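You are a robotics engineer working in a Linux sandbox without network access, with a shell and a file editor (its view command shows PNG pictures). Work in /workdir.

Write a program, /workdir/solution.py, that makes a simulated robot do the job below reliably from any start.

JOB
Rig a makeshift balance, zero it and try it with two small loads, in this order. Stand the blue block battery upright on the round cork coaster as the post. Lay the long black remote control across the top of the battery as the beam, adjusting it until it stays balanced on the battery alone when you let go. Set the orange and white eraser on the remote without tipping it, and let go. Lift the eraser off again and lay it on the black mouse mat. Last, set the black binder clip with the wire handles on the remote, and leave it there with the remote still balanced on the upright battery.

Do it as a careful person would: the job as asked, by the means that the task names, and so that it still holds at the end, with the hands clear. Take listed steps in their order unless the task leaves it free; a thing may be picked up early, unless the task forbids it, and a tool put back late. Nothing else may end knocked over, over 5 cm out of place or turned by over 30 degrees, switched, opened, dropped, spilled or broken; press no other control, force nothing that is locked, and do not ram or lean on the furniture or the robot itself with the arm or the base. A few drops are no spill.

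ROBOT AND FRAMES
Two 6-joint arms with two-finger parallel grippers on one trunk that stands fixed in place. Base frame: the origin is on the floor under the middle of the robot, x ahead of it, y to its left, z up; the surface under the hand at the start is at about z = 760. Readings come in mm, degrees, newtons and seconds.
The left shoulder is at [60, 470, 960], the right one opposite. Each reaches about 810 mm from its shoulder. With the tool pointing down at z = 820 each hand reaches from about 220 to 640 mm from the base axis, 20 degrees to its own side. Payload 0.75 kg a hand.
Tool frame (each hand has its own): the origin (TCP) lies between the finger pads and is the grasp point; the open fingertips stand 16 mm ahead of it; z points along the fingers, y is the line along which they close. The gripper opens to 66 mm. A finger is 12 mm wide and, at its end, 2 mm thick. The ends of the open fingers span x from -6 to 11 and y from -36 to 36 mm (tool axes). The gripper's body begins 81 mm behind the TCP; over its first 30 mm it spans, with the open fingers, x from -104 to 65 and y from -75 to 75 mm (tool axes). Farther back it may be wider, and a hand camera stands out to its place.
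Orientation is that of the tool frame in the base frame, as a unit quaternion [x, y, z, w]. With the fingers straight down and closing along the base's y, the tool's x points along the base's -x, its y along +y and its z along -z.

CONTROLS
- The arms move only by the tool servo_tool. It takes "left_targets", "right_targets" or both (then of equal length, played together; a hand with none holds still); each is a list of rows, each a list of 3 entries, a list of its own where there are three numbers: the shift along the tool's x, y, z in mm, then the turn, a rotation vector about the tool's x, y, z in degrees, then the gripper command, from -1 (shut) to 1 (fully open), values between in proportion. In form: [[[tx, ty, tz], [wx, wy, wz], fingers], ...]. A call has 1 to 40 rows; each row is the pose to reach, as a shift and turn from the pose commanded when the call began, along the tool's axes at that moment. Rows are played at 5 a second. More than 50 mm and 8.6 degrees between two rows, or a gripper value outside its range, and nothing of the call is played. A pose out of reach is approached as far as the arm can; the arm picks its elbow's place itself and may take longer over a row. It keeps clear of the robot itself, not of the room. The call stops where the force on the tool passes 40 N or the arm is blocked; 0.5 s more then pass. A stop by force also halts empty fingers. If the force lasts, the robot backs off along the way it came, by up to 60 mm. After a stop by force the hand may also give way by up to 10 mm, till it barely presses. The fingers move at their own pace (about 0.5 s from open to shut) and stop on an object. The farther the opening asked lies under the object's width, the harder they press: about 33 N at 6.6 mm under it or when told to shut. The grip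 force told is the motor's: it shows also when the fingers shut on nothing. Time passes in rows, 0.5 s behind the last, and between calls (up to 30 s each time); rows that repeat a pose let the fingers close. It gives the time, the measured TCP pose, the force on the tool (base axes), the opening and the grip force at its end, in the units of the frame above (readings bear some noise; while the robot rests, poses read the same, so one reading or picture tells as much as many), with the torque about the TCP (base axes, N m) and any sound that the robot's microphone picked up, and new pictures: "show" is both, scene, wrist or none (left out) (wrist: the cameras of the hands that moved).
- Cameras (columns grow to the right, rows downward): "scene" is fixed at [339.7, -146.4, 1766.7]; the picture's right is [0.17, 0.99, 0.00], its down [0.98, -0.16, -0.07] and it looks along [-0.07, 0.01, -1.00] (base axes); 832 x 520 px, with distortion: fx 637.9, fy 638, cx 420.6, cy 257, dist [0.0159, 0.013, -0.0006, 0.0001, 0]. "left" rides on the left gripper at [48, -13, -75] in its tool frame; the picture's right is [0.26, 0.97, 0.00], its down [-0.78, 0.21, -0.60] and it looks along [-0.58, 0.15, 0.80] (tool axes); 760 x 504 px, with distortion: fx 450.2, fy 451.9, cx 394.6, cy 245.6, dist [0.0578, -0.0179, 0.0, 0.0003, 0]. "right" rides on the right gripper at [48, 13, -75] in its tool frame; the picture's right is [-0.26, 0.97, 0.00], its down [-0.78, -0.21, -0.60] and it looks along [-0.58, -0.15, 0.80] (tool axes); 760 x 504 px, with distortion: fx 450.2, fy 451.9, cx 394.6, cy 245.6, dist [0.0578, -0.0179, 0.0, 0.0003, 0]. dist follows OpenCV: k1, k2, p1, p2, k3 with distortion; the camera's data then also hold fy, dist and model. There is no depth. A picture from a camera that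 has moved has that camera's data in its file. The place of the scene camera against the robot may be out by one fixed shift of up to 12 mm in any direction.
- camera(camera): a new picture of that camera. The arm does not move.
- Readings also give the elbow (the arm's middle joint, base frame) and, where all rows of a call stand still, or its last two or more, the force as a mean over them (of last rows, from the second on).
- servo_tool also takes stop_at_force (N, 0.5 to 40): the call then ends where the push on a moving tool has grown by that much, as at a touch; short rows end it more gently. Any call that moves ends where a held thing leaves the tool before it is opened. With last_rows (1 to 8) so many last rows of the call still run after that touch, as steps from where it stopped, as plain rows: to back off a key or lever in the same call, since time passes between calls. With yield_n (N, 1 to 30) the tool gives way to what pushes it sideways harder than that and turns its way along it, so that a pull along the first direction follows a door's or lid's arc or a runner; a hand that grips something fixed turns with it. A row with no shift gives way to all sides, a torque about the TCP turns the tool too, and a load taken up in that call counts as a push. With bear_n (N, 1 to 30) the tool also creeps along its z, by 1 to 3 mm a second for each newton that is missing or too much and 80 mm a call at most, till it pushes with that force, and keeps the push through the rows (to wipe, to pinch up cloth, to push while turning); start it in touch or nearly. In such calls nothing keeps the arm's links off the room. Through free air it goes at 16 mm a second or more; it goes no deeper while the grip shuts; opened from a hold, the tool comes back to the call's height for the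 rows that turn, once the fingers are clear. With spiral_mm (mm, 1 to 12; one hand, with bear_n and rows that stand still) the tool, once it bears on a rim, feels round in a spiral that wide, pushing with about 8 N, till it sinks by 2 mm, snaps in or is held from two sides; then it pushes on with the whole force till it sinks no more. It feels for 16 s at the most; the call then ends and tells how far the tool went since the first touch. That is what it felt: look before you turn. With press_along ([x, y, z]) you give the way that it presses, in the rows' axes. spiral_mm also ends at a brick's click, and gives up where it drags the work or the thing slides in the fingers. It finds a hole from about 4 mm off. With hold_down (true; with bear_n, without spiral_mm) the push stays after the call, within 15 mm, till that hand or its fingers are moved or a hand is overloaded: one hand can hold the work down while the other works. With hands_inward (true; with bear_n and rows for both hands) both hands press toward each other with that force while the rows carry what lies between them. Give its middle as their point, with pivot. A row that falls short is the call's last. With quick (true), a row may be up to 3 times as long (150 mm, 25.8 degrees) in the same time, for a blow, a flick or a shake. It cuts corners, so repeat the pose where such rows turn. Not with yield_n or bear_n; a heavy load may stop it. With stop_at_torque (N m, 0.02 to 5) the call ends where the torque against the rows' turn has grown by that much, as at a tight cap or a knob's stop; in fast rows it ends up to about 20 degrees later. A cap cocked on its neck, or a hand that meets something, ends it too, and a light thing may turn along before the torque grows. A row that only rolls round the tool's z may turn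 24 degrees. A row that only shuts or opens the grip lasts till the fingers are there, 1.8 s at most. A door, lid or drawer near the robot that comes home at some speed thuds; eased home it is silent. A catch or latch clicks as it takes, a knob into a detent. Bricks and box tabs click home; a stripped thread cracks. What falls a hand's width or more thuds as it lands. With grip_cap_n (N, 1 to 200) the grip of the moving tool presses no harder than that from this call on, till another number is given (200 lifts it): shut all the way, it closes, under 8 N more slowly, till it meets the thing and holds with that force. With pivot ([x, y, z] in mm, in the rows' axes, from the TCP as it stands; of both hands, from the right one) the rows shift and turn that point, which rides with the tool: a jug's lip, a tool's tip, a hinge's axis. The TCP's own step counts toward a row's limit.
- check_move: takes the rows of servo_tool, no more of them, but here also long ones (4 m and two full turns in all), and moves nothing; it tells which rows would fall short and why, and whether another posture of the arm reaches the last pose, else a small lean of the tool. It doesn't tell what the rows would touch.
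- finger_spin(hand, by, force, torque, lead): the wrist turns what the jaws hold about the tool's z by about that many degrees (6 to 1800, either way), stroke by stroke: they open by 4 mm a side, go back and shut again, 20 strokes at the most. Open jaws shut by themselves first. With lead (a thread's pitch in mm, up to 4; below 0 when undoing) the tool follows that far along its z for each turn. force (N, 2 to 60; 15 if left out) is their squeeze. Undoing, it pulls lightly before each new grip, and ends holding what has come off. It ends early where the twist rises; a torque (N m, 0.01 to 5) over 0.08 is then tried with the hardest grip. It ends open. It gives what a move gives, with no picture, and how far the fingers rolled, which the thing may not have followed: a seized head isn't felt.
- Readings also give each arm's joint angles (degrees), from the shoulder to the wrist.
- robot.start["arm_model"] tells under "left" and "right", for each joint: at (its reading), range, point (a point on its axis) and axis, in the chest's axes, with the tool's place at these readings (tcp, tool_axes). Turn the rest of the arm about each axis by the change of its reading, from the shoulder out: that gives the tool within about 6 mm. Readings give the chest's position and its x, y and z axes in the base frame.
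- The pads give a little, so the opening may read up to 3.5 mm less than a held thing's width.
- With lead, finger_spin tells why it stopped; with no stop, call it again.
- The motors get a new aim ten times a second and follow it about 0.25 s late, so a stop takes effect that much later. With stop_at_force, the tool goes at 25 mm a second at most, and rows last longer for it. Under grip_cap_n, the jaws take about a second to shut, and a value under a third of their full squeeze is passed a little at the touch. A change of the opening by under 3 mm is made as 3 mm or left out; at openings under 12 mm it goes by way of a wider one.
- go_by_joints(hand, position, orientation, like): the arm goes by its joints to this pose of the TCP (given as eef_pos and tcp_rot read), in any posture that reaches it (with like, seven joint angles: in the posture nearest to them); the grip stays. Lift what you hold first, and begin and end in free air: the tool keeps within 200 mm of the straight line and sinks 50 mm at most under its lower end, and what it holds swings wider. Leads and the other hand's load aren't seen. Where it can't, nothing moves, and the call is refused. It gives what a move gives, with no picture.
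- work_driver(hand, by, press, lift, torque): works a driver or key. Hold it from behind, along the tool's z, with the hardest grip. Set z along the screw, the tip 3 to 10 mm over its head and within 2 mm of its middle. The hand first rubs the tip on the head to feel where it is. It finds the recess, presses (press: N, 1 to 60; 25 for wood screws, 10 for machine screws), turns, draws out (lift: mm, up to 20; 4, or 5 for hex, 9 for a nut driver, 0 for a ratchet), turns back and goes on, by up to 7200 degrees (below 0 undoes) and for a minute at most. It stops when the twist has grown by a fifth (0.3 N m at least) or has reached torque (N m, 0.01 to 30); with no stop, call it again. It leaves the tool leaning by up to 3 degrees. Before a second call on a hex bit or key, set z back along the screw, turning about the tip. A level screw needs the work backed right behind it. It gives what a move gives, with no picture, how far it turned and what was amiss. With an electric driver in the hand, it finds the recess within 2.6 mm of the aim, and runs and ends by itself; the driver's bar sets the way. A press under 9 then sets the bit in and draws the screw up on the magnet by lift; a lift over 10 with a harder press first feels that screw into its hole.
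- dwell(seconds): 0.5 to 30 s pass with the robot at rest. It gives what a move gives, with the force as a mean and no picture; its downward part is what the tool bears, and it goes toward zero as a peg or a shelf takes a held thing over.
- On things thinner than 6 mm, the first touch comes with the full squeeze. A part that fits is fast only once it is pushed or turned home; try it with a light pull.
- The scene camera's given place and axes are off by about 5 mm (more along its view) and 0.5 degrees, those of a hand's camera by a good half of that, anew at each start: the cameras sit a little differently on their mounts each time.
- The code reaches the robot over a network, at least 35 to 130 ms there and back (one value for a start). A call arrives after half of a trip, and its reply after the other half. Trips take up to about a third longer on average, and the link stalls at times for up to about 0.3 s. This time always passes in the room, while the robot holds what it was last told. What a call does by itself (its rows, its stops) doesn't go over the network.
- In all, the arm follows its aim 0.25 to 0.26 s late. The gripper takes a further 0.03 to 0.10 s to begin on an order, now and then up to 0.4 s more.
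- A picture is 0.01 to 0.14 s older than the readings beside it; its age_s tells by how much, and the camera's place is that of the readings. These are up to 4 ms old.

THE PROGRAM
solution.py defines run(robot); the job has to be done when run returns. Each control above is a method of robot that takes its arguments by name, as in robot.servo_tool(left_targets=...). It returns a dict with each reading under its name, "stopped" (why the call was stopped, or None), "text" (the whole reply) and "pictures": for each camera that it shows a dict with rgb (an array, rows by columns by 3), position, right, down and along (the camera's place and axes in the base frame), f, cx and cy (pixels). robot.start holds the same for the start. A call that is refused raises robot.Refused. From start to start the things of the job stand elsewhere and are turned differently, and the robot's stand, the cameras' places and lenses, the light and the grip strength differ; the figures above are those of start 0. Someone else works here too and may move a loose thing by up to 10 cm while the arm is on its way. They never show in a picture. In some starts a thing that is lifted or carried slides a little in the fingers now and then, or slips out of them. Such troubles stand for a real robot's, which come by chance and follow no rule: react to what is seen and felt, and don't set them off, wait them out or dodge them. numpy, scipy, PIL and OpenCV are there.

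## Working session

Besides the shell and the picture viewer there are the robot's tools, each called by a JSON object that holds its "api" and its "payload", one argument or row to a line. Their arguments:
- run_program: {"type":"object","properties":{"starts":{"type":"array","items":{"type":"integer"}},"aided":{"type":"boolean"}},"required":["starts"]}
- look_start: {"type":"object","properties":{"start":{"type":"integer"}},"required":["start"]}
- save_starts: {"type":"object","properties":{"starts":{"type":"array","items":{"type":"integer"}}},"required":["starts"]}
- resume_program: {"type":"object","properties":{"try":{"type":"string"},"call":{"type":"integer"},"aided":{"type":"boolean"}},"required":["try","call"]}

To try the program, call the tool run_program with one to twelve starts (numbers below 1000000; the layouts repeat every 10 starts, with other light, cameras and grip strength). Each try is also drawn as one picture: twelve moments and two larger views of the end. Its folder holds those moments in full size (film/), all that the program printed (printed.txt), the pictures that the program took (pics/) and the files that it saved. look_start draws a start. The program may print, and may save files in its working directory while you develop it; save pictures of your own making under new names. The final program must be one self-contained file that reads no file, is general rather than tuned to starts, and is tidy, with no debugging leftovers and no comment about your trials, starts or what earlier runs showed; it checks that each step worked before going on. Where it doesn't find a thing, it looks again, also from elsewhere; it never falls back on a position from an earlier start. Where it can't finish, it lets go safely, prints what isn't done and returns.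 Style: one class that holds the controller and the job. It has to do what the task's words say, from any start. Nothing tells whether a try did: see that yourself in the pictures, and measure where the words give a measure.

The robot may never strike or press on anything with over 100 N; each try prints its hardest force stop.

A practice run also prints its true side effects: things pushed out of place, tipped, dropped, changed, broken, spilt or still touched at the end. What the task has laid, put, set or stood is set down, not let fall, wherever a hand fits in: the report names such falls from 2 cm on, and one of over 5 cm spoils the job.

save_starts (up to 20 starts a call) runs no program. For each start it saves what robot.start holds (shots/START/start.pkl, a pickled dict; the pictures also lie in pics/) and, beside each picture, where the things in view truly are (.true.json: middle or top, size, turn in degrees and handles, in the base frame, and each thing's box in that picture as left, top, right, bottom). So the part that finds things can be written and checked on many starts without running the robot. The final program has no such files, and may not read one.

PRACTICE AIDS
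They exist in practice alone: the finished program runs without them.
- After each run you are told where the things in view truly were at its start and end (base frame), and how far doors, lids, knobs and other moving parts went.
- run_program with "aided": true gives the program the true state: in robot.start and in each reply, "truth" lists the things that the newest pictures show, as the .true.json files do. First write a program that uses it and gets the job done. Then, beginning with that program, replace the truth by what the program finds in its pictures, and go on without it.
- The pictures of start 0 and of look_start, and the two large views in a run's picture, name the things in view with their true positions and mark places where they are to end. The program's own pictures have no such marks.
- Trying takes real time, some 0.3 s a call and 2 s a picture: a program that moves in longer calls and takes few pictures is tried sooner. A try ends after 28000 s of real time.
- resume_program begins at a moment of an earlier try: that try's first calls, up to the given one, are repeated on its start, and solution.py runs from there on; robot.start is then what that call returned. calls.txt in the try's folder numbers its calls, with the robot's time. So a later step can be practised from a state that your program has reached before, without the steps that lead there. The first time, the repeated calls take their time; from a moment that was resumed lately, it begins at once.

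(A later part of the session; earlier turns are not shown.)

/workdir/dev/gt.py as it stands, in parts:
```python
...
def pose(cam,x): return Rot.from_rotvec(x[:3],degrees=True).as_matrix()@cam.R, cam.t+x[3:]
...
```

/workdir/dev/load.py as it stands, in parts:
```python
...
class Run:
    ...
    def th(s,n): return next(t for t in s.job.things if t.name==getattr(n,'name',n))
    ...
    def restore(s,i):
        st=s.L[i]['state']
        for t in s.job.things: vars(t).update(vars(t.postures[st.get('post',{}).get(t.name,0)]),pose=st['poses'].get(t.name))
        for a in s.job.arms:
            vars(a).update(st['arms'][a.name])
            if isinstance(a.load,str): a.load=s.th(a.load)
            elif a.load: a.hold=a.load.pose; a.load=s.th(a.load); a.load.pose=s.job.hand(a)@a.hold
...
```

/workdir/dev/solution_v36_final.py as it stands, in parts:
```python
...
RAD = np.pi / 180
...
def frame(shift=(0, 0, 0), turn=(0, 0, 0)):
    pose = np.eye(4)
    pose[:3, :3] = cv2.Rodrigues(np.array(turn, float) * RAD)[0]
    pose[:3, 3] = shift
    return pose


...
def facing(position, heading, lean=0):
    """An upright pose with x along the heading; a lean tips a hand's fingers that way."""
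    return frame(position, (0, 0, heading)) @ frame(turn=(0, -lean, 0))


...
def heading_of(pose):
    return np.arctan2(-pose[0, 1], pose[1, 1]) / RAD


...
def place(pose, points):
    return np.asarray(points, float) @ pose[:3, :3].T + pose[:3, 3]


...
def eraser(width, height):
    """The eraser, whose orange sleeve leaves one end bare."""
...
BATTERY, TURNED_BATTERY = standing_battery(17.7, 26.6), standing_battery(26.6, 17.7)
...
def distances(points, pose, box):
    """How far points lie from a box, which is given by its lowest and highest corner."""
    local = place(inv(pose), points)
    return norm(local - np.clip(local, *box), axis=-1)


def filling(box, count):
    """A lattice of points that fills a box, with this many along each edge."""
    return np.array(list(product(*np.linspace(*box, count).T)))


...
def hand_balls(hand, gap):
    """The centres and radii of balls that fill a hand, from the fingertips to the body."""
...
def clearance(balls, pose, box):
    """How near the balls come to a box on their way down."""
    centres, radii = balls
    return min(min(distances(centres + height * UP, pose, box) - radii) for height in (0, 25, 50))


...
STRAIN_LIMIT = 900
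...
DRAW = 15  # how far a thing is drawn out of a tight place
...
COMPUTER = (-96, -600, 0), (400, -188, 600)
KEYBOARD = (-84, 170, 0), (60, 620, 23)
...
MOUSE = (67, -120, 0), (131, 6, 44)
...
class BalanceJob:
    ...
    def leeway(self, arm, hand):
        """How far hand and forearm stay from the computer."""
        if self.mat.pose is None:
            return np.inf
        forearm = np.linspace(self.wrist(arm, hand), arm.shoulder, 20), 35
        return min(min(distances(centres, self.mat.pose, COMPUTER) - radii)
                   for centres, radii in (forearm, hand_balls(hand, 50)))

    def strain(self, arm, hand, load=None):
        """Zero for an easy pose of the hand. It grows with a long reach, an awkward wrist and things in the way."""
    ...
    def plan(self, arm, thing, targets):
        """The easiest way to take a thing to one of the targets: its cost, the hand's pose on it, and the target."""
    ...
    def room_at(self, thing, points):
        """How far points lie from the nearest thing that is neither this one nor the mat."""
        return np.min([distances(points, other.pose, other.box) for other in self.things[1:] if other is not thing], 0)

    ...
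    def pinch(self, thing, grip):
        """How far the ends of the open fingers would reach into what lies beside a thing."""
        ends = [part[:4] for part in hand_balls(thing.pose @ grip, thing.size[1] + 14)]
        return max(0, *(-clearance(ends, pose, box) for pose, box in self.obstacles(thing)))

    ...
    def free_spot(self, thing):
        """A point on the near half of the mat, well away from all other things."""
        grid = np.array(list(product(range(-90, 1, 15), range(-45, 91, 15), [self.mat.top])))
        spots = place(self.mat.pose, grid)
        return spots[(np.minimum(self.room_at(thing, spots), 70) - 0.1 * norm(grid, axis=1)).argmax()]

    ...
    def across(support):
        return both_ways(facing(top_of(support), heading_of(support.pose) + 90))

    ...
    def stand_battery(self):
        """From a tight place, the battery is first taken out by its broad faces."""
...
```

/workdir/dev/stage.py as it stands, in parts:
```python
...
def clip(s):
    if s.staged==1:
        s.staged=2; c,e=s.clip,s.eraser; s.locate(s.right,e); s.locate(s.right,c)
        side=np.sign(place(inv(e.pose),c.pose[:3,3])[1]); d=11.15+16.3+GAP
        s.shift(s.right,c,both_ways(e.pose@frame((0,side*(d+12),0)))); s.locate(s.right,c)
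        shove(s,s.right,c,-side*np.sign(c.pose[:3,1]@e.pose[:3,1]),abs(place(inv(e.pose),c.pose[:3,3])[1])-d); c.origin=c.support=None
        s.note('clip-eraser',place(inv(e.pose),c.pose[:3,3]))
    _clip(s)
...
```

View /workdir/runs/042_start241/film.png

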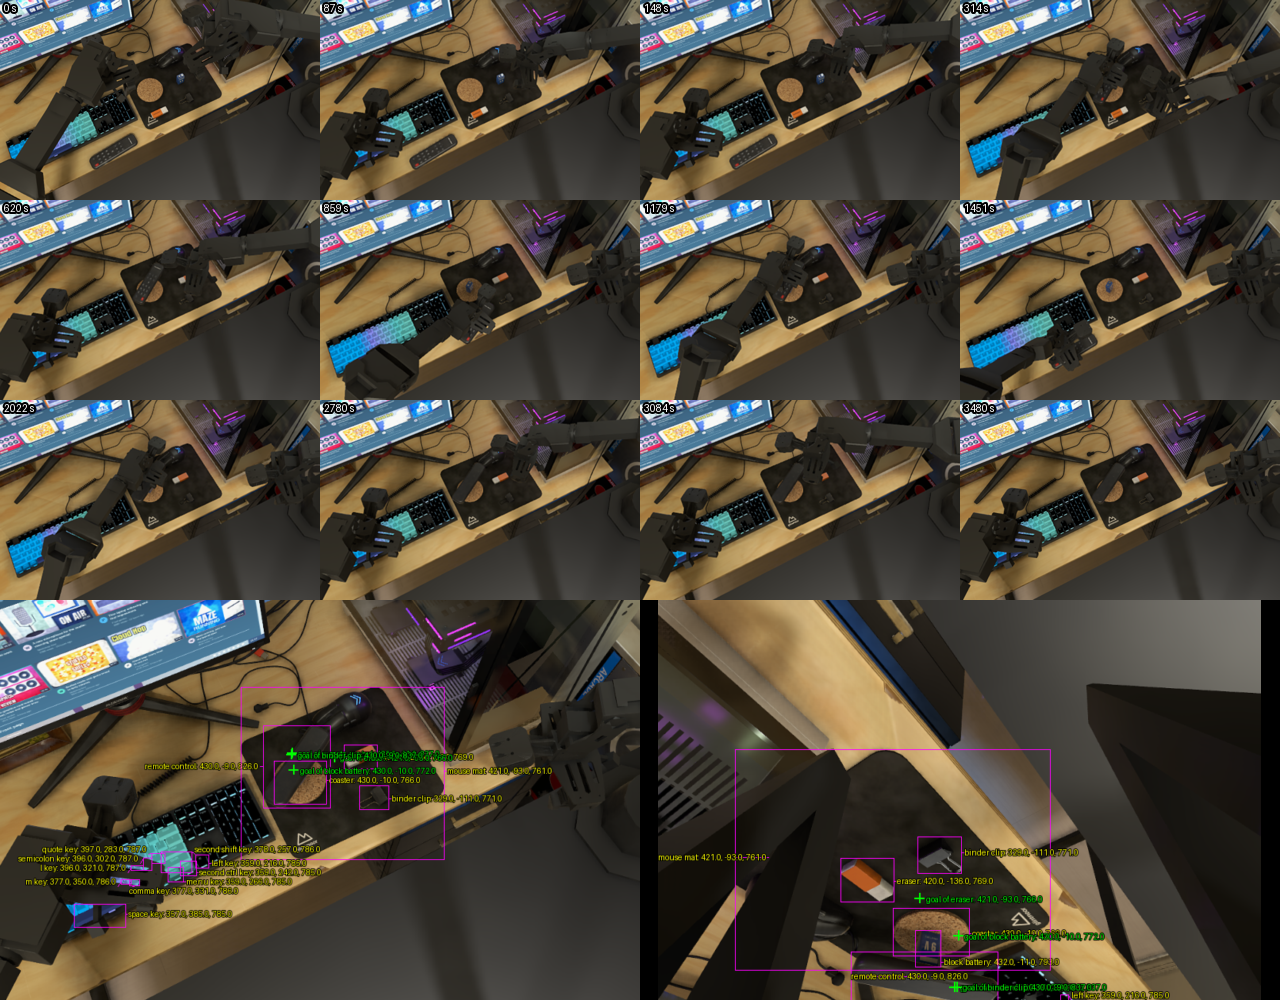

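```bash
cd /workdir && ls runs/042_start241 && ls runs/042_start241/pics | wc -l && head -5 runs/042_start241/calls.txt | cut -c1-300 && grep -n -i -E "left the tool|stopped" runs/042_start241/calls.txt | cut -c1-250; cat dev/harness.py; cat dev/load.py; cat dev/mkresume.py
```

```text
calls.txt
film
film.png
pics
printed.txt
solution.py
558
1 1.7 s servo_tool
2 3.7 s servo_tool
3 8.2 s servo_tool
4 9.9 s servo_tool
5 12.6 s servo_tool


# ======== dev harness ========
import pickle, traceback, time
np.set_printoptions(suppress=True,linewidth=250,precision=1,floatmode='fixed',sign=' ',legacy='1.25')
TN={'mouse mat':'mouse mat','coaster':'coaster','battery':'block battery','remote control':'remote control','eraser':'eraser','binder clip':'binder clip'}
def snapshot(job):
    return dict(poses={t.name:t.pose for t in job.things},post={t.name:([k for k,p in enumerate(t.postures) if p.edges is t.edges]+[0])[0] for t in job.things},flags=(job.calibrated,job.eraser_tried),
                arms={a.name:dict(vars(a),load=a.load and a.load.name,lead=dict(a.lead)) for a in job.arms})
class Spy:
    def __init__(s,r):
        s.r=r; s.start=r.start; s.Refused=r.Refused; s.log=[dict(r.start,call='start')]; s.truth={}; s.f=open('trace.txt','w'); s.clock=0; s.job=None; s.ref={}; s.events=[]; s.upd(r.start)
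    def event(s,*w):
        line='%d %.0fs '%(len(s.log)-1,s.clock)+' '.join(str(x) for x in w); s.events.append(line); print('EVENT',line,file=s.f,flush=True)
    def upd(s,o):
        for t in o.get('truth') or []:
            if t['name'] in TN.values(): s.truth[t['name']]=dict(t,n=len(s.log)-1)
    def watch(s):
        j=s.job
        for th in j.things:
            t=s.truth.get(TN[th.name])
            if t is None or t['n']!=len(s.log)-1: continue
            arm=next((a for a in j.arms if a.load is th),None); c=place(j.off,t['centre']); key=arm and arm.name; tl=t['tilt']
            if arm:
                h=j.hand(arm); c=place(inv(h),c); tl=round(tl-tilt_of(h@arm.hold))
            old=s.ref.get(th.name)
            if old is None or old[0]!=key: s.ref[th.name]=(key,c,tl,t['yaw']); continue
            if norm(c-old[1])>4 or abs(tl-old[2])>3:
                s.event('SLID' if arm else 'MOVED',th.name,(c-old[1]).round(0),'tilt %s>%s yaw %s>%s'%(old[2],t['tilt'],old[3],t['yaw']),'at',t['centre']); s.ref[th.name]=(key,c,tl,t['yaw'])
    def __getattr__(s,k):
        def f(**kw):
            if s.job and s.job.calibrated and s.job.ready: s.watch()
            o=getattr(s.r,k)(**kw); d={a:b for a,b in o.items() if a!='text'}; d['call']=k; d['kw']=kw
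            if s.job: d['state']=snapshot(s.job)
            s.log.append(d); s.upd(o); s.clock=o.get('clock',s.clock)
            if o.get('stopped'): s.event('STOP',o['stopped'][:110])
            for l in o['text'].splitlines():
                if 'sound' in l or 'hear' in l or 'short' in l: s.event('TEXT',l[:150])
            return o
        return f
_best_fit,_fit=best_fit,fit; LAST=[]
def best_fit(*a):
    r=_best_fit(*a); LAST.append(r[0]); return r
class Dev(BalanceJob):
    off=np.eye(4); ready=False
    def note(s,*w):
        print('%3d %5.0f'%(len(s.robot.log)-1,s.robot.clock),*[('%.2f'%x if isinstance(x,(float,np.floating)) else x) for x in w],file=s.robot.f,flush=True)
    def tp(s,n):
        t=s.robot.truth.get(TN[n.name])
        if t is None: return None
        p=facing([*t['centre'][:2],t['centre'][2]-t['size'][2]/2],t['yaw']+(180 if n is s.eraser else 90))
        return p@frame((-15,0,0)) if n is s.clip else p
    def err(s,th,pose):
        if pose is None: return 'None'
        t=s.robot.truth.get(TN[th.name]); o='at %s %.0f tilt %.1f'%(pose[:3,3],heading_of(pose),tilt_of(pose))
        if t is None or t['n']<len(s.robot.log)-1: return o
        d=inv(pose)@s.off@s.tp(th); return o+' | true-est %s yaw %.0f tilt %s'%(d[:3,3],wrap(heading_of(d),180),t['tilt'])
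    def survey(s):
        super().survey(); s.ready=True
        for a in s.arms: s.note(a.name,a.errors,numbers(inv(TOOL_TO_HAND)@a.mount@a.fingers))
        s.note('views',len(s.survey_views),[(round(share(v,s.mat,s.mat.pose),2),round(share(v,s.coaster,s.coaster.pose),2)) for v in s.survey_views])
        if s.robot.truth:
            c=s.tp(s.coaster); y=wrap(heading_of(s.mat.pose)+1.2,180)
            s.off=frame(s.coaster.pose[:3,3],(0,0,y))@frame(-c[:3,3]); s.note('frame off',(s.coaster.pose-c)[:3,3],y)
    def still_there(s,view,th,*a,**k):
        r=super().still_there(view,th,*a,**k); s.note('  measure',view.arm and view.arm.name,th.name,LAST[-1],s.err(th,th.pose if r else None)); return r
    def spot(s,view,th,*a,**k):
        n=len(LAST); r=super().spot(view,th,*a,**k); s.note('  spot',view.arm and view.arm.name,th.name,'/'.join('%.2f'%x for x in LAST[n:]),s.err(th,th.pose if r else None)); return r
    def plan(s,arm,th,targets):
        c,g,t=super().plan(arm,th,targets); s.note('plan',th.name,g[0,3],'cost %.0f'%c,'lean %.0f heading %.0f>%.0f strain %.0f %.0f'%(-np.arcsin(np.clip(-g[2,0],-1,1))/RAD,heading_of(th.pose@g),heading_of(t@g),s.strain(arm,th.pose@g,th),s.strain(arm,t@g,th))); return c,g,t
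    def check_load(s,arm):
        old=arm.hold; th=arm.load; LAST.append(-1.)
        try: v=super().check_load(arm)
        finally: s.note('  load',th.name,'gap',arm.gap,'loose',LAST[-1],s.err(th,th.pose))
        s.note('     tight',fit(v,th,s.hand(arm)@old,FAST)[0])
        if arm.hold is not old: s.robot.event('refit',th.name,numbers(inv(old)@arm.hold))
        return v
    def lower_to_touch(s,arm,goal):
        n=len(s.robot.log); h=s.miss(arm,goal); super().lower_to_touch(arm,goal); s.note('touch',len(s.robot.log)-n,'steps',h,'>',s.miss(arm,goal))
    def progress(s):
        r=super().progress(); s.note('PROGRESS',r); return r
    def clear_hands(s):
        s.note('clear hands'); super().clear_hands()
def run(robot):
    spy=Spy(robot); job=Dev(spy); spy.job=job; t0=time.time()
    try: job.run()
    except Quit: pass
    except Exception: traceback.print_exc(); traceback.print_exc(file=spy.f)
    finally:
        print('calls',len(spy.log),'pictures',sum(1 for d in spy.log if d.get('pictures')),'real %.0f s'%(time.time()-t0),'events',len(spy.events)); spy.f.close()
        for d in spy.log:
            for p in (d.get('pictures') or {}).values(): p['rgb']=None
        pickle.dump(spy.log,open('log.pkl','wb'))
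# ---- fault injection: DROP = {layout key: (thing, part of the carry, extra lean)}
DROP={}; ONLY_VIEWS=False
_travel=BalanceJob.travel
def travel(s,arm,goal):
    plan=getattr(s,'drop',None)
    if plan and arm.load and arm.load.name==plan[0] and norm((goal-s.hand(arm))[:2,3])>25:
      if plan[5]: s.drop=plan[:5]+(plan[5]-1,)
      else:
        s.drop=None; start=s.hand(arm); k=plan[1]; h=max(start[2,3],goal[2,3])
        p=start[:3,3]*(1-k)+goal[:3,3]*k; p[2]=h+plan[3]
        _travel(s,arm,facing(p,heading_of(start)+k*wrap(heading_of(goal)-heading_of(start))+plan[4],tilt_of(start)+plan[2]))
        s.robot.event('INJECT',plan); s.set_fingers(arm,66); s.set_fingers(arm,0); views(s,arm); raise RuntimeError('injected drop')
    _travel(s,arm,goal)
Dev.travel=travel
_init=BalanceJob.__init__
def init(s,robot):
    _init(s,robot); key=round(robot.start['right_eef_pos'][0],1)
    print('key',key); s.drop=DROP.get(key)
Dev.__init__=init

class Quit(Exception): pass
def views(s,arm):
    if not ONLY_VIEWS: return
    th=arm.load; s.clear_hands(); s.look(); s.note('truth',s.robot.truth[TN[th.name]])
    p=place(s.off,s.robot.truth[TN[th.name]]['centre'])
    for a in (s.right,s.left):
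        for swing,d in ((0,120+.4*th.size[0]),(45,120),(-45,120),(0,50)):
            g=s.vantage(a,p,s.outward(a,p)+swing,5,d)
            if s.strain(a,g)<400: s.travel(a,g); s.look(a); s.note('fallen view',a.name,swing,d)
        s.rest(a)
    raise Quit

# ---- pre-moves: the robot itself puts a thing elsewhere, then forgets it
PRE={}
_progress=Dev.progress
def progress(s):
    if s.calibrated and getattr(s,'pre',None):
        (name,(dx,dy)),s.pre=s.pre,None; th=next(t for t in s.things if t.name==name); arm=s.right
        s.locate(arm,th); old=th.pose
        if th is s.battery: vars(th).update(vars(TURNED_BATTERY),pose=th.pose@frame(turn=(0,0,90)))
        s.shift(arm,th,[frame((dx,dy,0))@th.pose]); s.rest(arm)
        vars(th).update(vars(th.postures[0]),pose=old,origin=None,support=None); s.robot.event('PREMOVED',name)
    return _progress(s)
Dev.progress=progress
_init2=Dev.__init__
def init2(s,robot):
    _init2(s,robot); s.pre=PRE.get(round(robot.start['right_eef_pos'][0],1))
Dev.__init__=init2
import sys,pickle,json,time,glob,os,re
exec(''.join(open(f).read() for f in sorted(glob.glob('/workdir/src/p[0-9]*.py'))))
sys.path.insert(0,'/workdir/dev'); from mont import mont
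np.set_printoptions(suppress=True,linewidth=190,precision=2,floatmode='fixed',sign=' ')
TN={'mouse mat':'mouse mat','coaster':'coaster','battery':'block battery','remote control':'remote control','eraser':'eraser','binder clip':'binder clip'}
ERASER=POSTURES[4][0]
class Run:
    def __init__(s,run):
        s.name=run; s.dir='/workdir/runs/'+run; s.L=pickle.load(open(s.dir+'/log.pkl','rb'))
        files=[f for f in sorted(glob.glob(s.dir+'/pics/*.png'),key=lambda f:int(os.path.basename(f).split('_')[0])) if not os.path.basename(f).startswith('000')]
        s.idx=[i for i,d in enumerate(s.L) if i and d.get('pictures')]
        files=files[len(files)-len(s.idx):]
        s.file=dict(zip(s.idx,files)); s.job=BalanceJob(Record(start=s.L[0]))
        t=open(s.dir+'/trace.txt').read(); s.trace=t
        m=re.search(r'(\d+) +\d+ frame off \[(.*?)\] (\S+)',t); s.cal=int(m.group(1)) if m else 0
        s.after=[i for i in s.idx if i>s.cal]; s.off=np.eye(4)
        if s.after and m:
            st=s.L[s.after[0]]['state']; c=s.raw(COASTER,s.cal)
            if c is not None: s.off=frame(st['poses']['coaster'][:3,3],(0,0,float(m.group(3))))@frame(-c[:3,3])
    def th(s,n): return next(t for t in s.job.things if t.name==getattr(n,'name',n))
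    def cam(s,i): return list(s.L[i]['pictures'])[0]
    def rec(s,n,i):
        for d in s.L[i::-1]:
            for t in d.get('truth') or []:
                if t['name']==TN[n.name]: return t
    def fresh(s,n,i): return any(t['name']==TN[n.name] for t in s.L[i].get('truth') or [])
    def raw(s,n,i):
        t=s.rec(n,i)
        if t is None: return None
        p=facing([*t['centre'][:2],t['centre'][2]-t['size'][2]/2],t['yaw']+(180 if n.name=='eraser' else 90))
        return p@frame((-15,0,0)) if n.name=='binder clip' else p
    def true(s,n,i): return s.off@s.raw(n,i)
    def restore(s,i):
        st=s.L[i]['state']
        for t in s.job.things: vars(t).update(vars(t.postures[st.get('post',{}).get(t.name,0)]),pose=st['poses'].get(t.name))
        for a in s.job.arms:
            vars(a).update(st['arms'][a.name])
            if isinstance(a.load,str): a.load=s.th(a.load)
            elif a.load: a.hold=a.load.pose; a.load=s.th(a.load); a.load.pose=s.job.hand(a)@a.hold
    def view(s,i):
        d=s.L[i]; name=s.cam(i); pic=dict(d['pictures'][name]); pic['rgb']=cv2.imread(s.file[i])[...,::-1].copy()
        s.restore(i); arm=next((a for a in s.job.arms if a.name==name),None)
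        v=s.job.view_of(pic,arm); v.hand=s.job.hand(arm) if arm else None; v.i=i; v.gap=arm and arm.gap; v.load=arm and arm.load
        return v
    def where(s,pat):
        return sorted({int(l.split()[0]) for l in s.trace.splitlines() if re.search(pat,l) and l.split()[0].isdigit()})
def draw(view,items,gam=.7,r=10,mask=False):
    im=np.ascontiguousarray((255*(view.rgb/255)**gam).astype(np.uint8)[...,::-1])
    if mask: im[...,2]=np.where(view.free<.5,np.minimum(255,im[...,2].astype(int)+50),im[...,2])
    for th,pose in items:
        eye=inv(pose)@view.pose; P=np.vstack([silhouette(e,eye[:3,3])[0] for e in th.edges]+([th.labels] if th.labels else [])); Q=place(inv(eye),P)
        for u in project(view,Q[Q[:,2]>20]): cv2.circle(im,tuple(np.clip(u*16,-1e6,1e6).astype(int)),r,(0,255,0),-1,cv2.LINE_AA,4)
    return im
def crop(im,view,p,w=130,h=None,k=2):
    u=project(view,place(inv(view.pose),p)); h=h or w
    return cv2.resize(cv2.getRectSubPix(im,(2*w,2*h),tuple(map(float,u))),None,fx=k,fy=k,interpolation=cv2.INTER_CUBIC)
OLD=('012_start0','013_start1','013_start2','013_start3','013_start4','013_start6')
import sys,pickle,base64
run,k,extra=sys.argv[1],int(sys.argv[2]),sys.argv[3]
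L=pickle.load(open('/workdir/runs/'+run+'/log.pkl','rb'))
print('L0,STATE=pickle.loads(__import__("base64").b64decode(%r))'%base64.b64encode(pickle.dumps((L[0],L[k+1]['state']))))
print('''
_init3=Dev.__init__
def init3(s,robot):
    robot.start=L0; robot.log[0]=dict(L0); _init3(s,robot)
    for t in s.things: vars(t).update(vars(t.postures[STATE['post'][t.name]]),pose=STATE['poses'][t.name])
    for a in s.arms:
        vars(a).update(STATE['arms'][a.name]); a.load=next((t for t in s.things if t.name==a.load),None)
    s.calibrated,s.eraser_tried=STATE['flags']; s.ready=True
    c=next(t for t in L0['truth'] if t['name']=='coaster')['centre']; s.off=frame(s.coaster.pose[:3,3]-np.array([c[0],c[1],763.]))
    %s
Dev.__init__=init3
'''%extra)
```

```bash
cd /workdir && cat runs/042_start241/printed.txt; ls runs/042_start241/pics | sed -n '1,12p;540,560p' | tr '\n' ' '; echo; awk '{print $4}' runs/042_start241/calls.txt | sort | uniq -c; grep -v -E "servo_tool$|camera$" runs/042_start241/calls.txt | head -20; cat runs/042_start241/pics/000_right.json; cat dev/mont.py; cat dev/t_beam.py | head -50; ls dev
```

```text
Setback: stopped in row 11 (right hand): the held thing left the tool; the commanded pose is now the measured one
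Setback: the eraser is not where it was
Setback: stopped in row 11 (left hand): the held thing left the tool; the commanded pose is now the measured one
Setback: the remote control is not where it was
Setback: the remote control is not where it was
Setback: the fingers cannot get at the eraser
Setback: stopped in row 10 (left hand): the held thing left the tool; the commanded pose is now the measured one
Setback: the fingers cannot get at the eraser
Setback: stopped in row 5 (left hand): the held thing left the tool; the commanded pose is now the measured one
Setback: the fingers cannot get at the eraser
Setback: the fingers cannot get at the eraser
Not done: set the eraser on the remote; lay the eraser on the mouse mat; set the binder clip on the remote.
000_left.json 000_left.png 000_right.json 000_right.png 000_scene.json 000_scene.png 009_scene.json 009_scene.png 012_left.json 012_left.png 014_left.json 014_left.png 947_left.png 951_left.json 951_left.png 954_left.json 954_left.png 958_left.json 958_left.png 973_left.json 973_left.png 979_right.json 979_right.png 982_right.json 982_right.png 987_right.json 987_right.png 990_right.json 990_right.png 992_right.json 992_right.png 
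    276 camera
   1219 servo_tool
{"position": [217.9, -102.9, 1160.5], "right": [0.2556, 0.9667, -0.0107], "down": [0.7791, -0.1994, 0.5944], "along": [0.5725, -0.1603, -0.8041], "f": 450.2, "cx": 394.6, "cy": 245.6, "fy": 451.9, "dist": [0.0578, -0.0179, 0.0, 0.0003, 0], "model": "radial", "age_s": 0.05}import sys,cv2,numpy as np
def mont(ims,out,cols=2,scale=1.):
    h=max(i.shape[0] for i in ims); w=max(i.shape[1] for i in ims)
    ims=[cv2.copyMakeBorder(i,0,h-i.shape[0],0,w-i.shape[1],cv2.BORDER_CONSTANT) for i in ims]
    while len(ims)%cols: ims.append(np.zeros_like(ims[0]))
    m=np.vstack([np.hstack(ims[i:i+cols]) for i in range(0,len(ims),cols)])
    if scale!=1: m=cv2.resize(m,None,fx=scale,fy=scale,interpolation=cv2.INTER_AREA if scale<1 else cv2.INTER_CUBIC)
    cv2.imwrite(out,m)
if __name__=='__main__':
    mont([cv2.imread(f) for f in sys.argv[4:]],sys.argv[1],int(sys.argv[2]),float(sys.argv[3]))
# least modelled clearance between right hand and the raised beam while the fingertips are below the beam
exec(open('/workdir/dev/load.py').read())
for d in sorted(glob.glob('/workdir/runs/0[23][0-9]_start*')):
    name=os.path.basename(d)
    if name[:3] not in sys.argv[1:] or not os.path.exists(d+'/log.pkl'): continue
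    R=Run(name); j=R.job; out=[]; cur=None
    for k,l in enumerate(R.L):
        if 'state' not in l or 'right_targets' not in (l.get('kw') or {}): continue
        R.restore(k)
        if j.remote.pose is None or j.remote.pose[2,3]<810 or j.left.load: continue
        a=j.right; j.take_readings(a,l); h=j.hand(a)
        if h[2,3]<812:
            c,r=hand_balls(h,a.gap); v=(distances(c,j.remote.pose,j.remote.box)-r).min()
            cur=v if cur is None else min(cur,v)
        elif cur is not None: out.append('%.0f'%cur); cur=None
    print(name,out)
base.py
base2.py
base3.py
clipgeo.py
crops.py
e1.py
e2.py
e3.py
e4.py
e5.py
e6.py
e7.py
e8.py
e9.py
errfit.py
ev.sh
fing.py
gt.py
harness.py
idplot.py
idstat.py
idstat2.py
kin.py
lag.py
lay.py
load.py
maxim.py
mk.sh
mkreplay.py
mkres.py
mkresume.py
mont.py
noise.py
off.py
ortho.py
proof.py
shapefit.py
solution_v35_final.py
solution_v36_final.py
src_v1
src_v2
src_v31
src_v32
src_v33
src_v34
src_v35
src_v36
stage.py
t1.py
t215.py
t215b.py
t215c.py
t38.py
t39.py
t40.py
t_150.py
t_153.py
t_161.py
t_b.py
t_b2.py
t_back.py
t_beam.py
t_beam2.py
t_beam3.py
t_bow.py
t_broad.py
t_case.py
t_chk.py
t_clip.py
t_close.py
t_comp.py
t_confirm.py
t_down.py
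t_down2.py
t_drift.py
t_drift2.py
t_er.py
t_er2.py
t_er3.py
t_f.py
t_fall.py
t_false.py
t_fast.py
t_find.py
t_fing.py
t_fing2.py
t_guess.py
t_hold.py
t_jit.py
t_lean.py
t_lee.py
t_lee2.py
t_margin.py
t_moved.py
t_norm.py
t_off.py
t_piv.py
t_plan.py
t_plan2.py
t_plan2m.py
t_post.py
t_raise.py
t_rem.py
t_rest.py
t_room.py
t_s.py
t_scene.py
t_spot.py
t_survey.py
t_touch.py
t_true.py
t_v.py
t_via.py
t_wr.py
t_x.py
t_y.py
t_z.py
vis0.py
```

```bash
cd /workdir && cat > dev/t241.py <<'E'
exec(open('/workdir/dev/load.py').read())
runs=sorted(glob.glob('/workdir/runs/041_start2*1'))+sorted(glob.glob('/workdir/runs/041_start2*4'))
for d in runs:
    R=Run(os.path.basename(d)); j=R.job; R.restore(len(R.L)-1)
    print(R.name,'mat',j.mat.pose[:3,3],heading_of(j.mat.pose),'remote',j.remote.pose[:3,3],heading_of(j.remote.pose),'eraser',j.eraser.pose[:3,3],heading_of(j.eraser.pose))
    j.clip.pose=facing(j.mat.pose[:3,3]+(-107,-17,3),90)
    j.clip.pose=R.L[R.after[0]]['state']['poses']['binder clip']
    sp=j.free_spot(j.eraser); print('spot',sp)
    for h in range(0,360,15):
        j.eraser.pose=facing(sp,h)
        c,g,t=j.plan(j.right,j.eraser,j.across(j.remote))
        room = clearance(hand_balls(j.eraser.pose @ g, j.eraser.size[1] + 14), j.remote.pose, j.remote.box)
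        print(h,'cost %.0f'%c,'hand heading %.0f lean %.0f'%(heading_of(j.eraser.pose@g),-np.arcsin(-g[2,0])/RAD),'strain %.0f %.0f'%(j.strain(j.right,j.eraser.pose@g,j.eraser),j.strain(j.right,t@g,j.eraser)),'room %.0f'%room,'lee %.0f'%j.leeway(j.right,j.eraser.pose@g),'pinch %.1f'%j.pinch(j.eraser,g))
E
python3 dev/t241.py
```

```text
041_start231 mat [420.85 -89.31 760.00] -1.253867445511322 remote [431.26  -5.20 816.88] 126.08798376731019 eraser [ 420.38 -134.71  762.42] 0.5423848068414382
spot [ 419.87 -134.30  763.00]
0 cost 0 hand heading -0 lean 15 strain 0 0 room 32 lee 26 pinch 0.0
15 cost 2 hand heading 15 lean 15 strain 2 0 room 40 lee 18 pinch 0.0
30 cost 32 hand heading 30 lean 24 strain 23 0 room 50 lee 15 pinch 0.0
45 cost 387 hand heading 45 lean 12 strain 376 9 room 36 lee 1 pinch 0.0
60 cost 701 hand heading 60 lean 12 strain 689 9 room 36 lee -6 pinch 0.0
75 cost 1026 hand heading 75 lean 12 strain 1015 9 room 36 lee -12 pinch 0.0
90 cost 971 hand heading -90 lean 12 strain 959 9 room 0 lee 19 pinch 0.0
105 cost 522 hand heading -75 lean 12 strain 511 9 room 9 lee 23 pinch 0.0
120 cost 425 hand heading -60 lean 12 strain 413 9 room 8 lee 26 pinch 0.0
135 cost 223 hand heading -45 lean 24 strain 214 0 room 12 lee 54 pinch 0.0
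150 cost 60 hand heading -30 lean 24 strain 51 0 room 21 lee 55 pinch 0.0
165 cost 11 hand heading -15 lean 15 strain 11 0 room 24 lee 30 pinch 0.0
180 cost 0 hand heading -0 lean 15 strain 0 0 room 32 lee 26 pinch 0.0
195 cost 2 hand heading 15 lean 15 strain 2 0 room 40 lee 18 pinch 0.0
210 cost 32 hand heading 30 lean 24 strain 23 0 room 50 lee 15 pinch 0.0
225 cost 387 hand heading 45 lean 12 strain 376 9 room 36 lee 1 pinch 0.0
240 cost 701 hand heading 60 lean 12 strain 689 9 room 36 lee -6 pinch 0.0
255 cost 1026 hand heading 75 lean 12 strain 1015 9 room 36 lee -12 pinch 0.0
270 cost 971 hand heading -90 lean 12 strain 959 9 room 0 lee 19 pinch 0.0
285 cost 522 hand heading -75 lean 12 strain 511 9 room 9 lee 23 pinch 0.0
300 cost 425 hand heading -60 lean 12 strain 413 9 room 8 lee 26 pinch 0.0
315 cost 223 hand heading -45 lean 24 strain 214 0 room 12 lee 54 pinch 0.0
330 cost 60 hand heading -30 lean 24 strain 51 0 room 21 lee 55 pinch 0.0
345 cost 11 hand heading -15 lean 15 strain 11 0 room 24 lee 30 pinch 0.0
041_start224 mat [420.00 -91.88 760.00] -1.5545553232507576 remote [432.46  -7.73 816.56] -53.38201276109332 eraser [ 419.80 -136.45  762.46] 0.7214585650684273
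spot [ 418.78 -136.86  763.00]
0 cost 0 hand heading -0 lean 15 strain 0 0 room 35 lee 25 pinch 0.0
15 cost 3 hand heading 15 lean 18 strain 0 0 room 43 lee 21 pinch 0.0
30 cost 38 hand heading 30 lean 24 strain 29 0 room 52 lee 15 pinch 0.0
45 cost 396 hand heading 45 lean 12 strain 389 3 room 36 lee 0 pinch 0.0
60 cost 709 hand heading 60 lean 12 strain 703 3 room 36 lee -7 pinch 0.0
75 cost 1076 hand heading 75 lean 12 strain 1070 3 room 36 lee -13 pinch 0.0
90 cost 878 hand heading -90 lean 12 strain 872 3 room 2 lee 19 pinch 0.0
105 cost 465 hand heading -75 lean 12 strain 459 3 room 11 lee 22 pinch 0.0
120 cost 352 hand heading -60 lean 12 strain 346 3 room 10 lee 25 pinch 0.0
135 cost 180 hand heading -45 lean 24 strain 171 0 room 15 lee 53 pinch 0.0
150 cost 54 hand heading -30 lean 18 strain 51 0 room 21 lee 41 pinch 0.0
165 cost 10 hand heading -15 lean 15 strain 10 0 room 26 lee 30 pinch 0.0
180 cost 0 hand heading -0 lean 15 strain 0 0 room 35 lee 25 pinch 0.0
195 cost 3 hand heading 15 lean 18 strain 0 0 room 43 lee 21 pinch 0.0
210 cost 38 hand heading 30 lean 24 strain 29 0 room 52 lee 15 pinch 0.0
225 cost 396 hand heading 45 lean 12 strain 389 3 room 36 lee 0 pinch 0.0
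240 cost 709 hand heading 60 lean 12 strain 703 3 room 36 lee -7 pinch 0.0
255 cost 1076 hand heading 75 lean 12 strain 1070 3 room 36 lee -13 pinch 0.0
270 cost 878 hand heading -90 lean 12 strain 872 3 room 2 lee 19 pinch 0.0
285 cost 465 hand heading -75 lean 12 strain 459 3 room 11 lee 22 pinch 0.0
300 cost 352 hand heading -60 lean 12 strain 346 3 room 10 lee 25 pinch 0.0
315 cost 180 hand heading -45 lean 24 strain 171 0 room 15 lee 53 pinch 0.0
330 cost 54 hand heading -30 lean 18 strain 51 0 room 21 lee 41 pinch 0.0
345 cost 10 hand heading -15 lean 15 strain 10 0 room 26 lee 30 pinch 0.0
```

```bash
cd /workdir && python3 - <<'E'
import glob,os,json,re
d='runs/042_start241'
T={int(l.split()[0]):float(l.split()[1]) for l in open(d+'/calls.txt')}
fs=sorted(glob.glob(d+'/pics/*.json'),key=lambda f:int(os.path.basename(f).split('_')[0]))
out=[]
for f in fs:
    b=os.path.basename(f)[:-5]; n=int(b.split('_')[0]); c=json.load(open(f))
    out.append('%s@%.0f(%d,%d,%d)'%(b,T.get(n,0),*c['position']))
print(' '.join(out))
E
```

```text
000_left@0(280,121,1125) 000_scene@0(7,147,1700) 000_right@0(217,-102,1160) 009_scene@34(7,147,1700) 012_left@42(290,57,1015) 014_left@44(371,99,978) 017_left@52(283,154,941) 021_left@60(240,0,968) 025_left@68(308,15,960) 030_left@84(345,53,950) 034_left@92(218,129,952) 039_right@101(318,-111,1026) 041_right@106(352,-164,991) 044_right@114(293,-193,950) 047_right@124(255,-85,971) 051_right@133(334,-69,972) 056_right@144(360,-148,964) 060_right@156(222,-234,954) 065_right@165(215,-206,957) 069_right@172(222,-99,968) 072_right@176(315,-84,983) 075_right@186(300,-184,966) 080_right@192(327,-114,908) 089_right@201(344,-115,865) 092_right@210(344,-115,879) 096_right@222(371,-35,887) 111_right@261(368,-34,871) 118_right@267(329,-78,962) 125_left@293(368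,73,916) 128_left@302(140,296,1010) 132_left@307(252,282,875) 136_left@311(253,265,843) 149_left@326(251,268,853) 159_left@360(380,34,915) 160_right@363(211,-123,926) 177_left@401(381,33,904) 178_right@403(211,-123,926) 186_right@410(301,-92,1061) 188_right@411(236,-87,968) 192_right@415(313,-97,858) 203_right@449(315,-81,828) 206_right@454(313,-82,842) 209_right@459(358,-39,918) 228_right@515(357,-41,899) 234_right@526(303,-96,1064) 236_right@530(321,-80,1044) 238_right@536(323,-79,1042) 242_right@550(355,-42,941) 246_right@557(368,-33,914) 249_right@561(368,-33,926) 257_right@582(302,-92,1062) 259_right@589(270,-126,964) 263_right@597(255,-156,971) 266_right@612(342,-159,886) 270_right@626(345,-144,858) 280_right@662(255,-159,973) 283_right@667(355,-160,886) 290_right@691(358,-145,858) 299_right@700(267,-157,973) 303_right@705(364,-165,871) 309_right@733(304,-93,1058) 312_right@739(279,-154,966) 314_right@743(279,-179,971) 317_left@748(306,87,1064) 321_left@755(372,48,933) 325_left@761(381,35,901) 328_left@763(380,36,907) 333_left@768(253,267,862) 347_left@806(253,262,850) 353_right@827(278,-178,971) 357_right@836(388,-196,894) 362_right@840(389,-180,865) 365_right@842(388,-181,871) 368_right@845(404,-160,884) 382_right@885(404,-159,865) 389_right@891(332,-75,962) 394_left@895(369,73,916) 398_left@900(146,297,1009) 401_left@912(252,283,874) 406_left@927(253,265,842) 419_left@969(250,267,853) 427_left@992(380,34,915) 428_right@996(212,-123,926) 445_left@1015(381,35,898) 446_right@1017(212,-123,926) 454_right@1047(302,-91,1061) 456_right@1050(303,-192,970) 459_left@1057(306,87,1065) 463_left@1062(373,48,933) 472_left@1075(381,34,901) 475_left@1077(380,36,908) 480_left@1082(253,265,863) 499_left@1143(253,265,842) 505_right@1150(301,-192,970) 508_right@1152(402,-176,892) 512_right@1156(403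,-160,865) 516_right@1170(402,-161,871) 518_right@1179(403,-160,882) 534_right@1205(404,-159,865) 540_right@1210(328,-77,960) 546_left@1219(369,74,916) 549_left@1230(147,296,1011) 552_left@1244(252,282,875) 556_left@1259(252,265,842) 569_left@1300(251,265,854) 577_left@1311(380,34,913) 578_right@1312(211,-124,926) 598_left@1359(381,35,898) 599_right@1360(211,-125,926) 606_right@1372(302,-90,1060) 609_right@1376(302,-192,970) 612_left@1379(306,87,1064) 615_left@1381(371,50,932) 619_left@1385(381,36,902) 622_left@1391(381,36,909) 627_left@1404(253,267,863) 643_left@1450(254,265,844) 649_right@1455(300,-192,969) 652_right@1458(402,-176,894) 656_right@1466(403,-160,866) 659_right@1483(401,-162,872) 661_right@1490(403,-160,881) 678_right@1568(404,-159,866) 684_right@1591(333,-74,963) 689_left@1603(368,74,913) 692_left@1613(146,296,1011) 695_left@1619(253,283,874) 699_left@1661(253,265,842) 714_left@1705(251,266,855) 722_left@1738(380,37,930) 723_right@1741(212,-123,925) 732_left@1759(307,86,1018) 735_left@1768(262,54,1022) 738_left@1770(324,5,885) 745_right@1779(329,-77,959) 747_right@1781(331,-75,961) 752_left@1785(371,81,910) 755_left@1787(264,50,1016) 758_left@1794(225,-17,1021) 761_left@1807(331,41,874) 768_right@1838(330,-77,962) 770_right@1848(331,-76,959) 775_left@1876(357,108,871) 778_left@1880(257,57,1029) 782_left@1887(324,4,884) 789_left@1906(318,2,847) 792_left@1920(317,2,863) 798_left@1940(379,43,915) 799_right@1943(212,-123,928) 816_left@1992(380,42,900) 817_right@1993(212,-123,927) 824_right@1999(303,-91,1061) 826_right@2000(303,-191,968) 832_right@2009(303,-93,1060) 834_right@2013(302,-191,966) 837_left@2028(308,86,1062) 840_left@2032(375,51,933) 844_left@2038(383,39,903) 847_left@2042(383,38,912) 857_right@2050(329,-78,961) 859_right@2051(332,-75,959) 864_left@2067(375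,78,916) 867_left@2081(182,173,1013) 870_left@2088(218,85,892) 875_left@2111(222,78,853) 897_left@2177(220,83,856) 905_left@2184(383,37,918) 906_right@2185(212,-123,926) 923_left@2231(384,36,901) 924_right@2231(212,-123,926) 931_right@2242(303,-92,1065) 933_right@2243(302,-191,968) 938_right@2248(303,-93,1061) 940_right@2250(315,-179,976) 943_left@2253(308,87,1064) 947_left@2266(375,54,934) 951_left@2284(384,39,902) 954_left@2289(384,40,911) 958_left@2306(253,266,863) 973_left@2325(252,265,844) 979_right@2333(300,-192,971) 982_right@2339(403,-176,893) 987_right@2358(402,-159,866) 990_right@2368(402,-161,872) 992_right@2378(403,-159,881) 1009_right@2413(404,-159,866) 1015_right@2420(332,-76,960) 1020_left@2440(374,77,913) 1023_left@2450(146,294,1011) 1026_left@2452(252,280,873) 1033_left@2460(252,263,842) 1046_left@2476(250,263,853) 1055_right@2512(330,-74,962) 1061_left@2529(375,77,916) 1064_left@2534(144,295,1011) 1067_left@2542(244,282,873) 1074_left@2559(245,263,841) 1085_left@2572(244,265,856) 1092_left@2599(381,38,918) 1093_right@2602(213,-124,927) 1110_left@2625(384,35,898) 1111_right@2626(212,-124,926) 1118_right@2634(302,-92,1061) 1120_right@2640(302,-192,968) 1124_left@2651(309,86,1064) 1127_left@2667(375,51,934) 1131_left@2677(383,37,902) 1134_left@2689(383,38,909) 1139_left@2698(253,265,865) 1152_left@2712(253,264,844) 1158_right@2738(299,-192,969) 1161_right@2741(402,-176,894) 1165_right@2746(404,-160,865) 1168_right@2748(401,-162,869) 1170_right@2750(403,-160,880) 1186_right@2806(404,-159,865) 1193_right@2818(332,-77,962) 1198_left@2825(374,76,914) 1201_left@2830(146,291,1012) 1204_left@2848(252,281,873) 1209_left@2854(253,261,841) 1222_left@2870(251,262,855) 1229_left@2896(383,37,918) 1230_right@2898(211,-124,926) 1242_left@2919(384,34,907) 1243_right@2919(211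,-124,926) 1250_right@2928(303,-93,1062) 1253_right@2931(303,-192,970) 1256_left@2934(308,86,1063) 1259_left@2936(374,52,933) 1269_left@2971(383,36,902) 1272_left@2980(383,38,911) 1276_left@2991(253,265,863) 1290_left@3010(253,264,843) 1296_right@3018(300,-191,969) 1299_right@3031(401,-176,893) 1309_right@3053(403,-160,865) 1312_right@3056(402,-161,878) 1314_right@3058(403,-160,882) 1331_right@3094(403,-160,865) 1337_right@3123(332,-76,960) 1342_left@3134(375,77,915) 1345_left@3139(147,292,1011) 1348_left@3142(253,280,874) 1355_left@3166(252,261,843) 1368_left@3179(250,264,853) 1376_left@3213(383,38,912) 1377_right@3213(212,-124,926) 1393_left@3239(384,37,899) 1394_right@3240(213,-124,927) 1402_right@3246(303,-92,1061) 1404_right@3252(315,-181,978) 1407_left@3262(307,88,1064) 1410_left@3272(373,53,933) 1421_left@3309(383,39,902) 1424_left@3314(382,40,919) 1428_left@3319(253,265,865) 1441_left@3333(253,266,844) 1447_right@3355(314,-180,979) 1450_right@3364(402,-177,892) 1455_right@3370(403,-161,865) 1458_right@3373(402,-162,872) 1460_right@3375(403,-160,879) 1476_right@3400(404,-158,865) 1482_right@3422(333,-77,962) 1487_left@3446(374,76,916) 1490_left@3460(146,292,1010) 1493_left@3473(253,281,873) 1502_left@0(252,263,842) 1517_left@0(250,264,857) 1525_left@0(383,38,925) 1526_right@0(211,-126,926) 1544_left@0(384,37,907) 1545_right@0(210,-125,926) 1552_right@0(302,-93,1061) 1554_right@0(304,-191,969) 1560_right@0(302,-91,1059) 1562_right@0(301,-192,966) 1567_right@0(303,-91,1061)
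```

```bash
cd /workdir && cat > dev/t_loop.py <<'E'
# decision logic alone: from every pose of a load or the battery, does the job end?
exec(open('/workdir/dev/load.py').read())
import collections
class Sim(BalanceJob):
    def locate(s,arm,th):
        if th is s.battery and th.size[0]>20 and th.upright is None: vars(th).update(vars(BATTERY),pose=th.pose@frame(turn=(0,0,-90)))
    def rest(s,arm): pass
    def make_room(s,arm,th,grip):
        draw = min((0, -DRAW, DRAW), key=lambda y: s.pinch(th, frame((0, y, 0)) @ grip) + bool(y))
        above = frame((0, draw / 3, th.top - th.grip + 3)) @ grip
        if not draw or s.strain(arm, th.pose @ above, th) > STRAIN_LIMIT: return False
        th.pose=th.pose@frame((0,draw,0)); s.steps.append('draw'); return True
    def take(s,arm,th,targets):
        for _ in range(3):
            cost,grip,target=s.plan(arm,th,targets)
            if not s.make_room(arm,th,grip): break
        if cost>STRAIN_LIMIT: raise RuntimeError('no')
        s.steps.append('%s(%.0f h%.0f>%.0f l%.0f)'%(th.name[:3],cost,heading_of(th.pose@grip),heading_of(target@grip),-np.arcsin(-grip[2,0])/RAD)); s.last=th; return target
    def set_down(s,arm,target,support,tol): s.last.pose=target; s.last.support=support
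    def put_aside(s,th):
        if th is s.remote: th.pose=th.origin; s.steps.append('OFF')
        else: super().put_aside(th)
def job(name):
    R=Run(name); R.restore(len(R.L)-1); j=R.job; j.__class__=Sim
    j.end={t.name:t.pose for t in j.things}
    j.first=R.L[R.after[0]]['state']['poses']; j.remote.origin=j.first['remote control']; return j
def trial(j,th,pose):
    for t in j.things: vars(t).update(vars(t.postures[0]),pose=j.first[t.name],support=None)
    j.steps=[]
    if th is not j.battery: j.battery.pose=j.end['battery']; j.remote.pose=j.end['remote control']
    if th is j.clip: j.eraser.pose=j.end['eraser']
    th.pose=pose
    if j.room_at(th,place(pose,filling(th.box,5))+(0,0,1)).min()<1 and not pose[2,3]>765 : return None
    if min(distances(place(pose,filling(th.box,5)),j.mat.pose,b).min() for b in (KEYBOARD,MOUSE,COMPUTER))<2: return None
    for k in range(4):
        try:
            if th is j.battery: j.stand_battery()
            else: (j.set_eraser if th is j.eraser else j.set_clip)()
        except RuntimeError: return 'STUCK'
        if th.support is (j.coaster if th is j.battery else j.remote): return 'ok%d'%k
        if th is not j.battery: j.remote.pose=j.end['remote control']
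    return 'LOOP'
if __name__=='__main__':
  j=job(sys.argv[1]); n=int(sys.argv[3]); th=getattr(j,sys.argv[2]); rng=np.random.default_rng(1); C=collections.Counter(); t0=time.time()
  while sum(C.values())<n:
    p=rng.uniform((-115,-110,3),(40,120,3)); h=rng.uniform(0,360)
    r=trial(j,th,facing(place(j.mat.pose,p),h))
    if r is None: continue
    C[r]+=1
    if not r.startswith('ok') or r>'ok1' or len(sys.argv)>4: print(r,p[:2].round(),'%.0f'%h,' '.join(j.steps[:7]))
  print(sys.argv[1:3],dict(C),'%.0f s'%(time.time()-t0))
E
ls -d runs/041_*; (timeout 280 python3 dev/t_loop.py 041_start231 eraser 60 > /tmp/a.txt &  timeout 280 python3 dev/t_loop.py 041_start231 battery 60 > /tmp/b.txt; wait); cat /tmp/a.txt /tmp/b.txt
```

```text
runs/041_start215
runs/041_start220
runs/041_start222
runs/041_start223
runs/041_start224
runs/041_start225
runs/041_start226
runs/041_start227
runs/041_start228
runs/041_start229
runs/041_start230
runs/041_start231
LOOP [-13.00 -54.00] 76 OFF era(28 h76>90 l-12) OFF era(28 h90>90 l-12) OFF era(28 h90>90 l-12) OFF
STUCK [ 14.00 -96.00] 59 OFF
STUCK [ 15.00 -97.00] 202 
LOOP [ 10.00 -49.00] 297 OFF era(83 h117>90 l-12) OFF era(28 h90>90 l-12) OFF era(28 h90>90 l-12) OFF
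LOOP [11.00 -3.00] 103 OFF era(37 h103>90 l-12) OFF era(28 h90>90 l-12) OFF era(28 h90>90 l-12) OFF
['041_start231', 'eraser'] {'ok0': 51, 'LOOP': 3, 'STUCK': 2, 'ok1': 4} 41 s
LOOP [ 15.00   7.00] 271 bat(0 h1>-0 l15) bat(0 h-0>-0 l15) bat(0 h-0>-0 l15) bat(0 h-0>-0 l15)
LOOP [ -73.00 -108.00] 259 bat(21 h-11>-0 l30) bat(0 h-0>-0 l15) bat(0 h-0>-0 l15) bat(0 h-0>-0 l15)
LOOP [ 15.00 -45.00] 230 bat(84 h-40>-0 l15) bat(0 h-0>-0 l15) bat(0 h-0>-0 l15) bat(0 h-0>-0 l15)
LOOP [-13.00 -54.00] 76 bat(9 h-14>-0 l15) bat(0 h-0>-0 l15) bat(0 h-0>-0 l15) bat(0 h-0>-0 l15)
LOOP [ 14.00 -96.00] 59 bat(42 h-31>-0 l21) bat(0 h-0>-0 l15) bat(0 h-0>-0 l15) bat(0 h-0>-0 l15)
LOOP [ 11.00 -31.00] 71 bat(19 h-19>-0 l15) bat(0 h-0>-0 l15) bat(0 h-0>-0 l15) bat(0 h-0>-0 l15)
LOOP [-43.00 -89.00] 222 bat(135 h-48>-0 l18) bat(0 h-0>-0 l15) bat(0 h-0>-0 l15) bat(0 h-0>-0 l15)
LOOP [11.00 -3.00] 103 bat(0 h13>-0 l15) bat(0 h-0>-0 l15) bat(0 h-0>-0 l15) bat(0 h-0>-0 l15)
LOOP [ -20.00 -101.00] 76 bat(13 h-14>-0 l21) bat(0 h-0>-0 l15) bat(0 h-0>-0 l15) bat(0 h-0>-0 l15)
LOOP [ 20.00 -79.00] 243 bat(32 h-27>-0 l21) bat(0 h-0>-0 l15) bat(0 h-0>-0 l15) bat(0 h-0>-0 l15)
LOOP [ -50.00 -104.00] 270 bat(62 h-0>-0 l45) bat(0 h-0>-0 l15) bat(0 h-0>-0 l15) bat(0 h-0>-0 l15)
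['041_start231', 'battery'] {'ok1': 3, 'ok0': 46, 'LOOP': 11} 60 s
```

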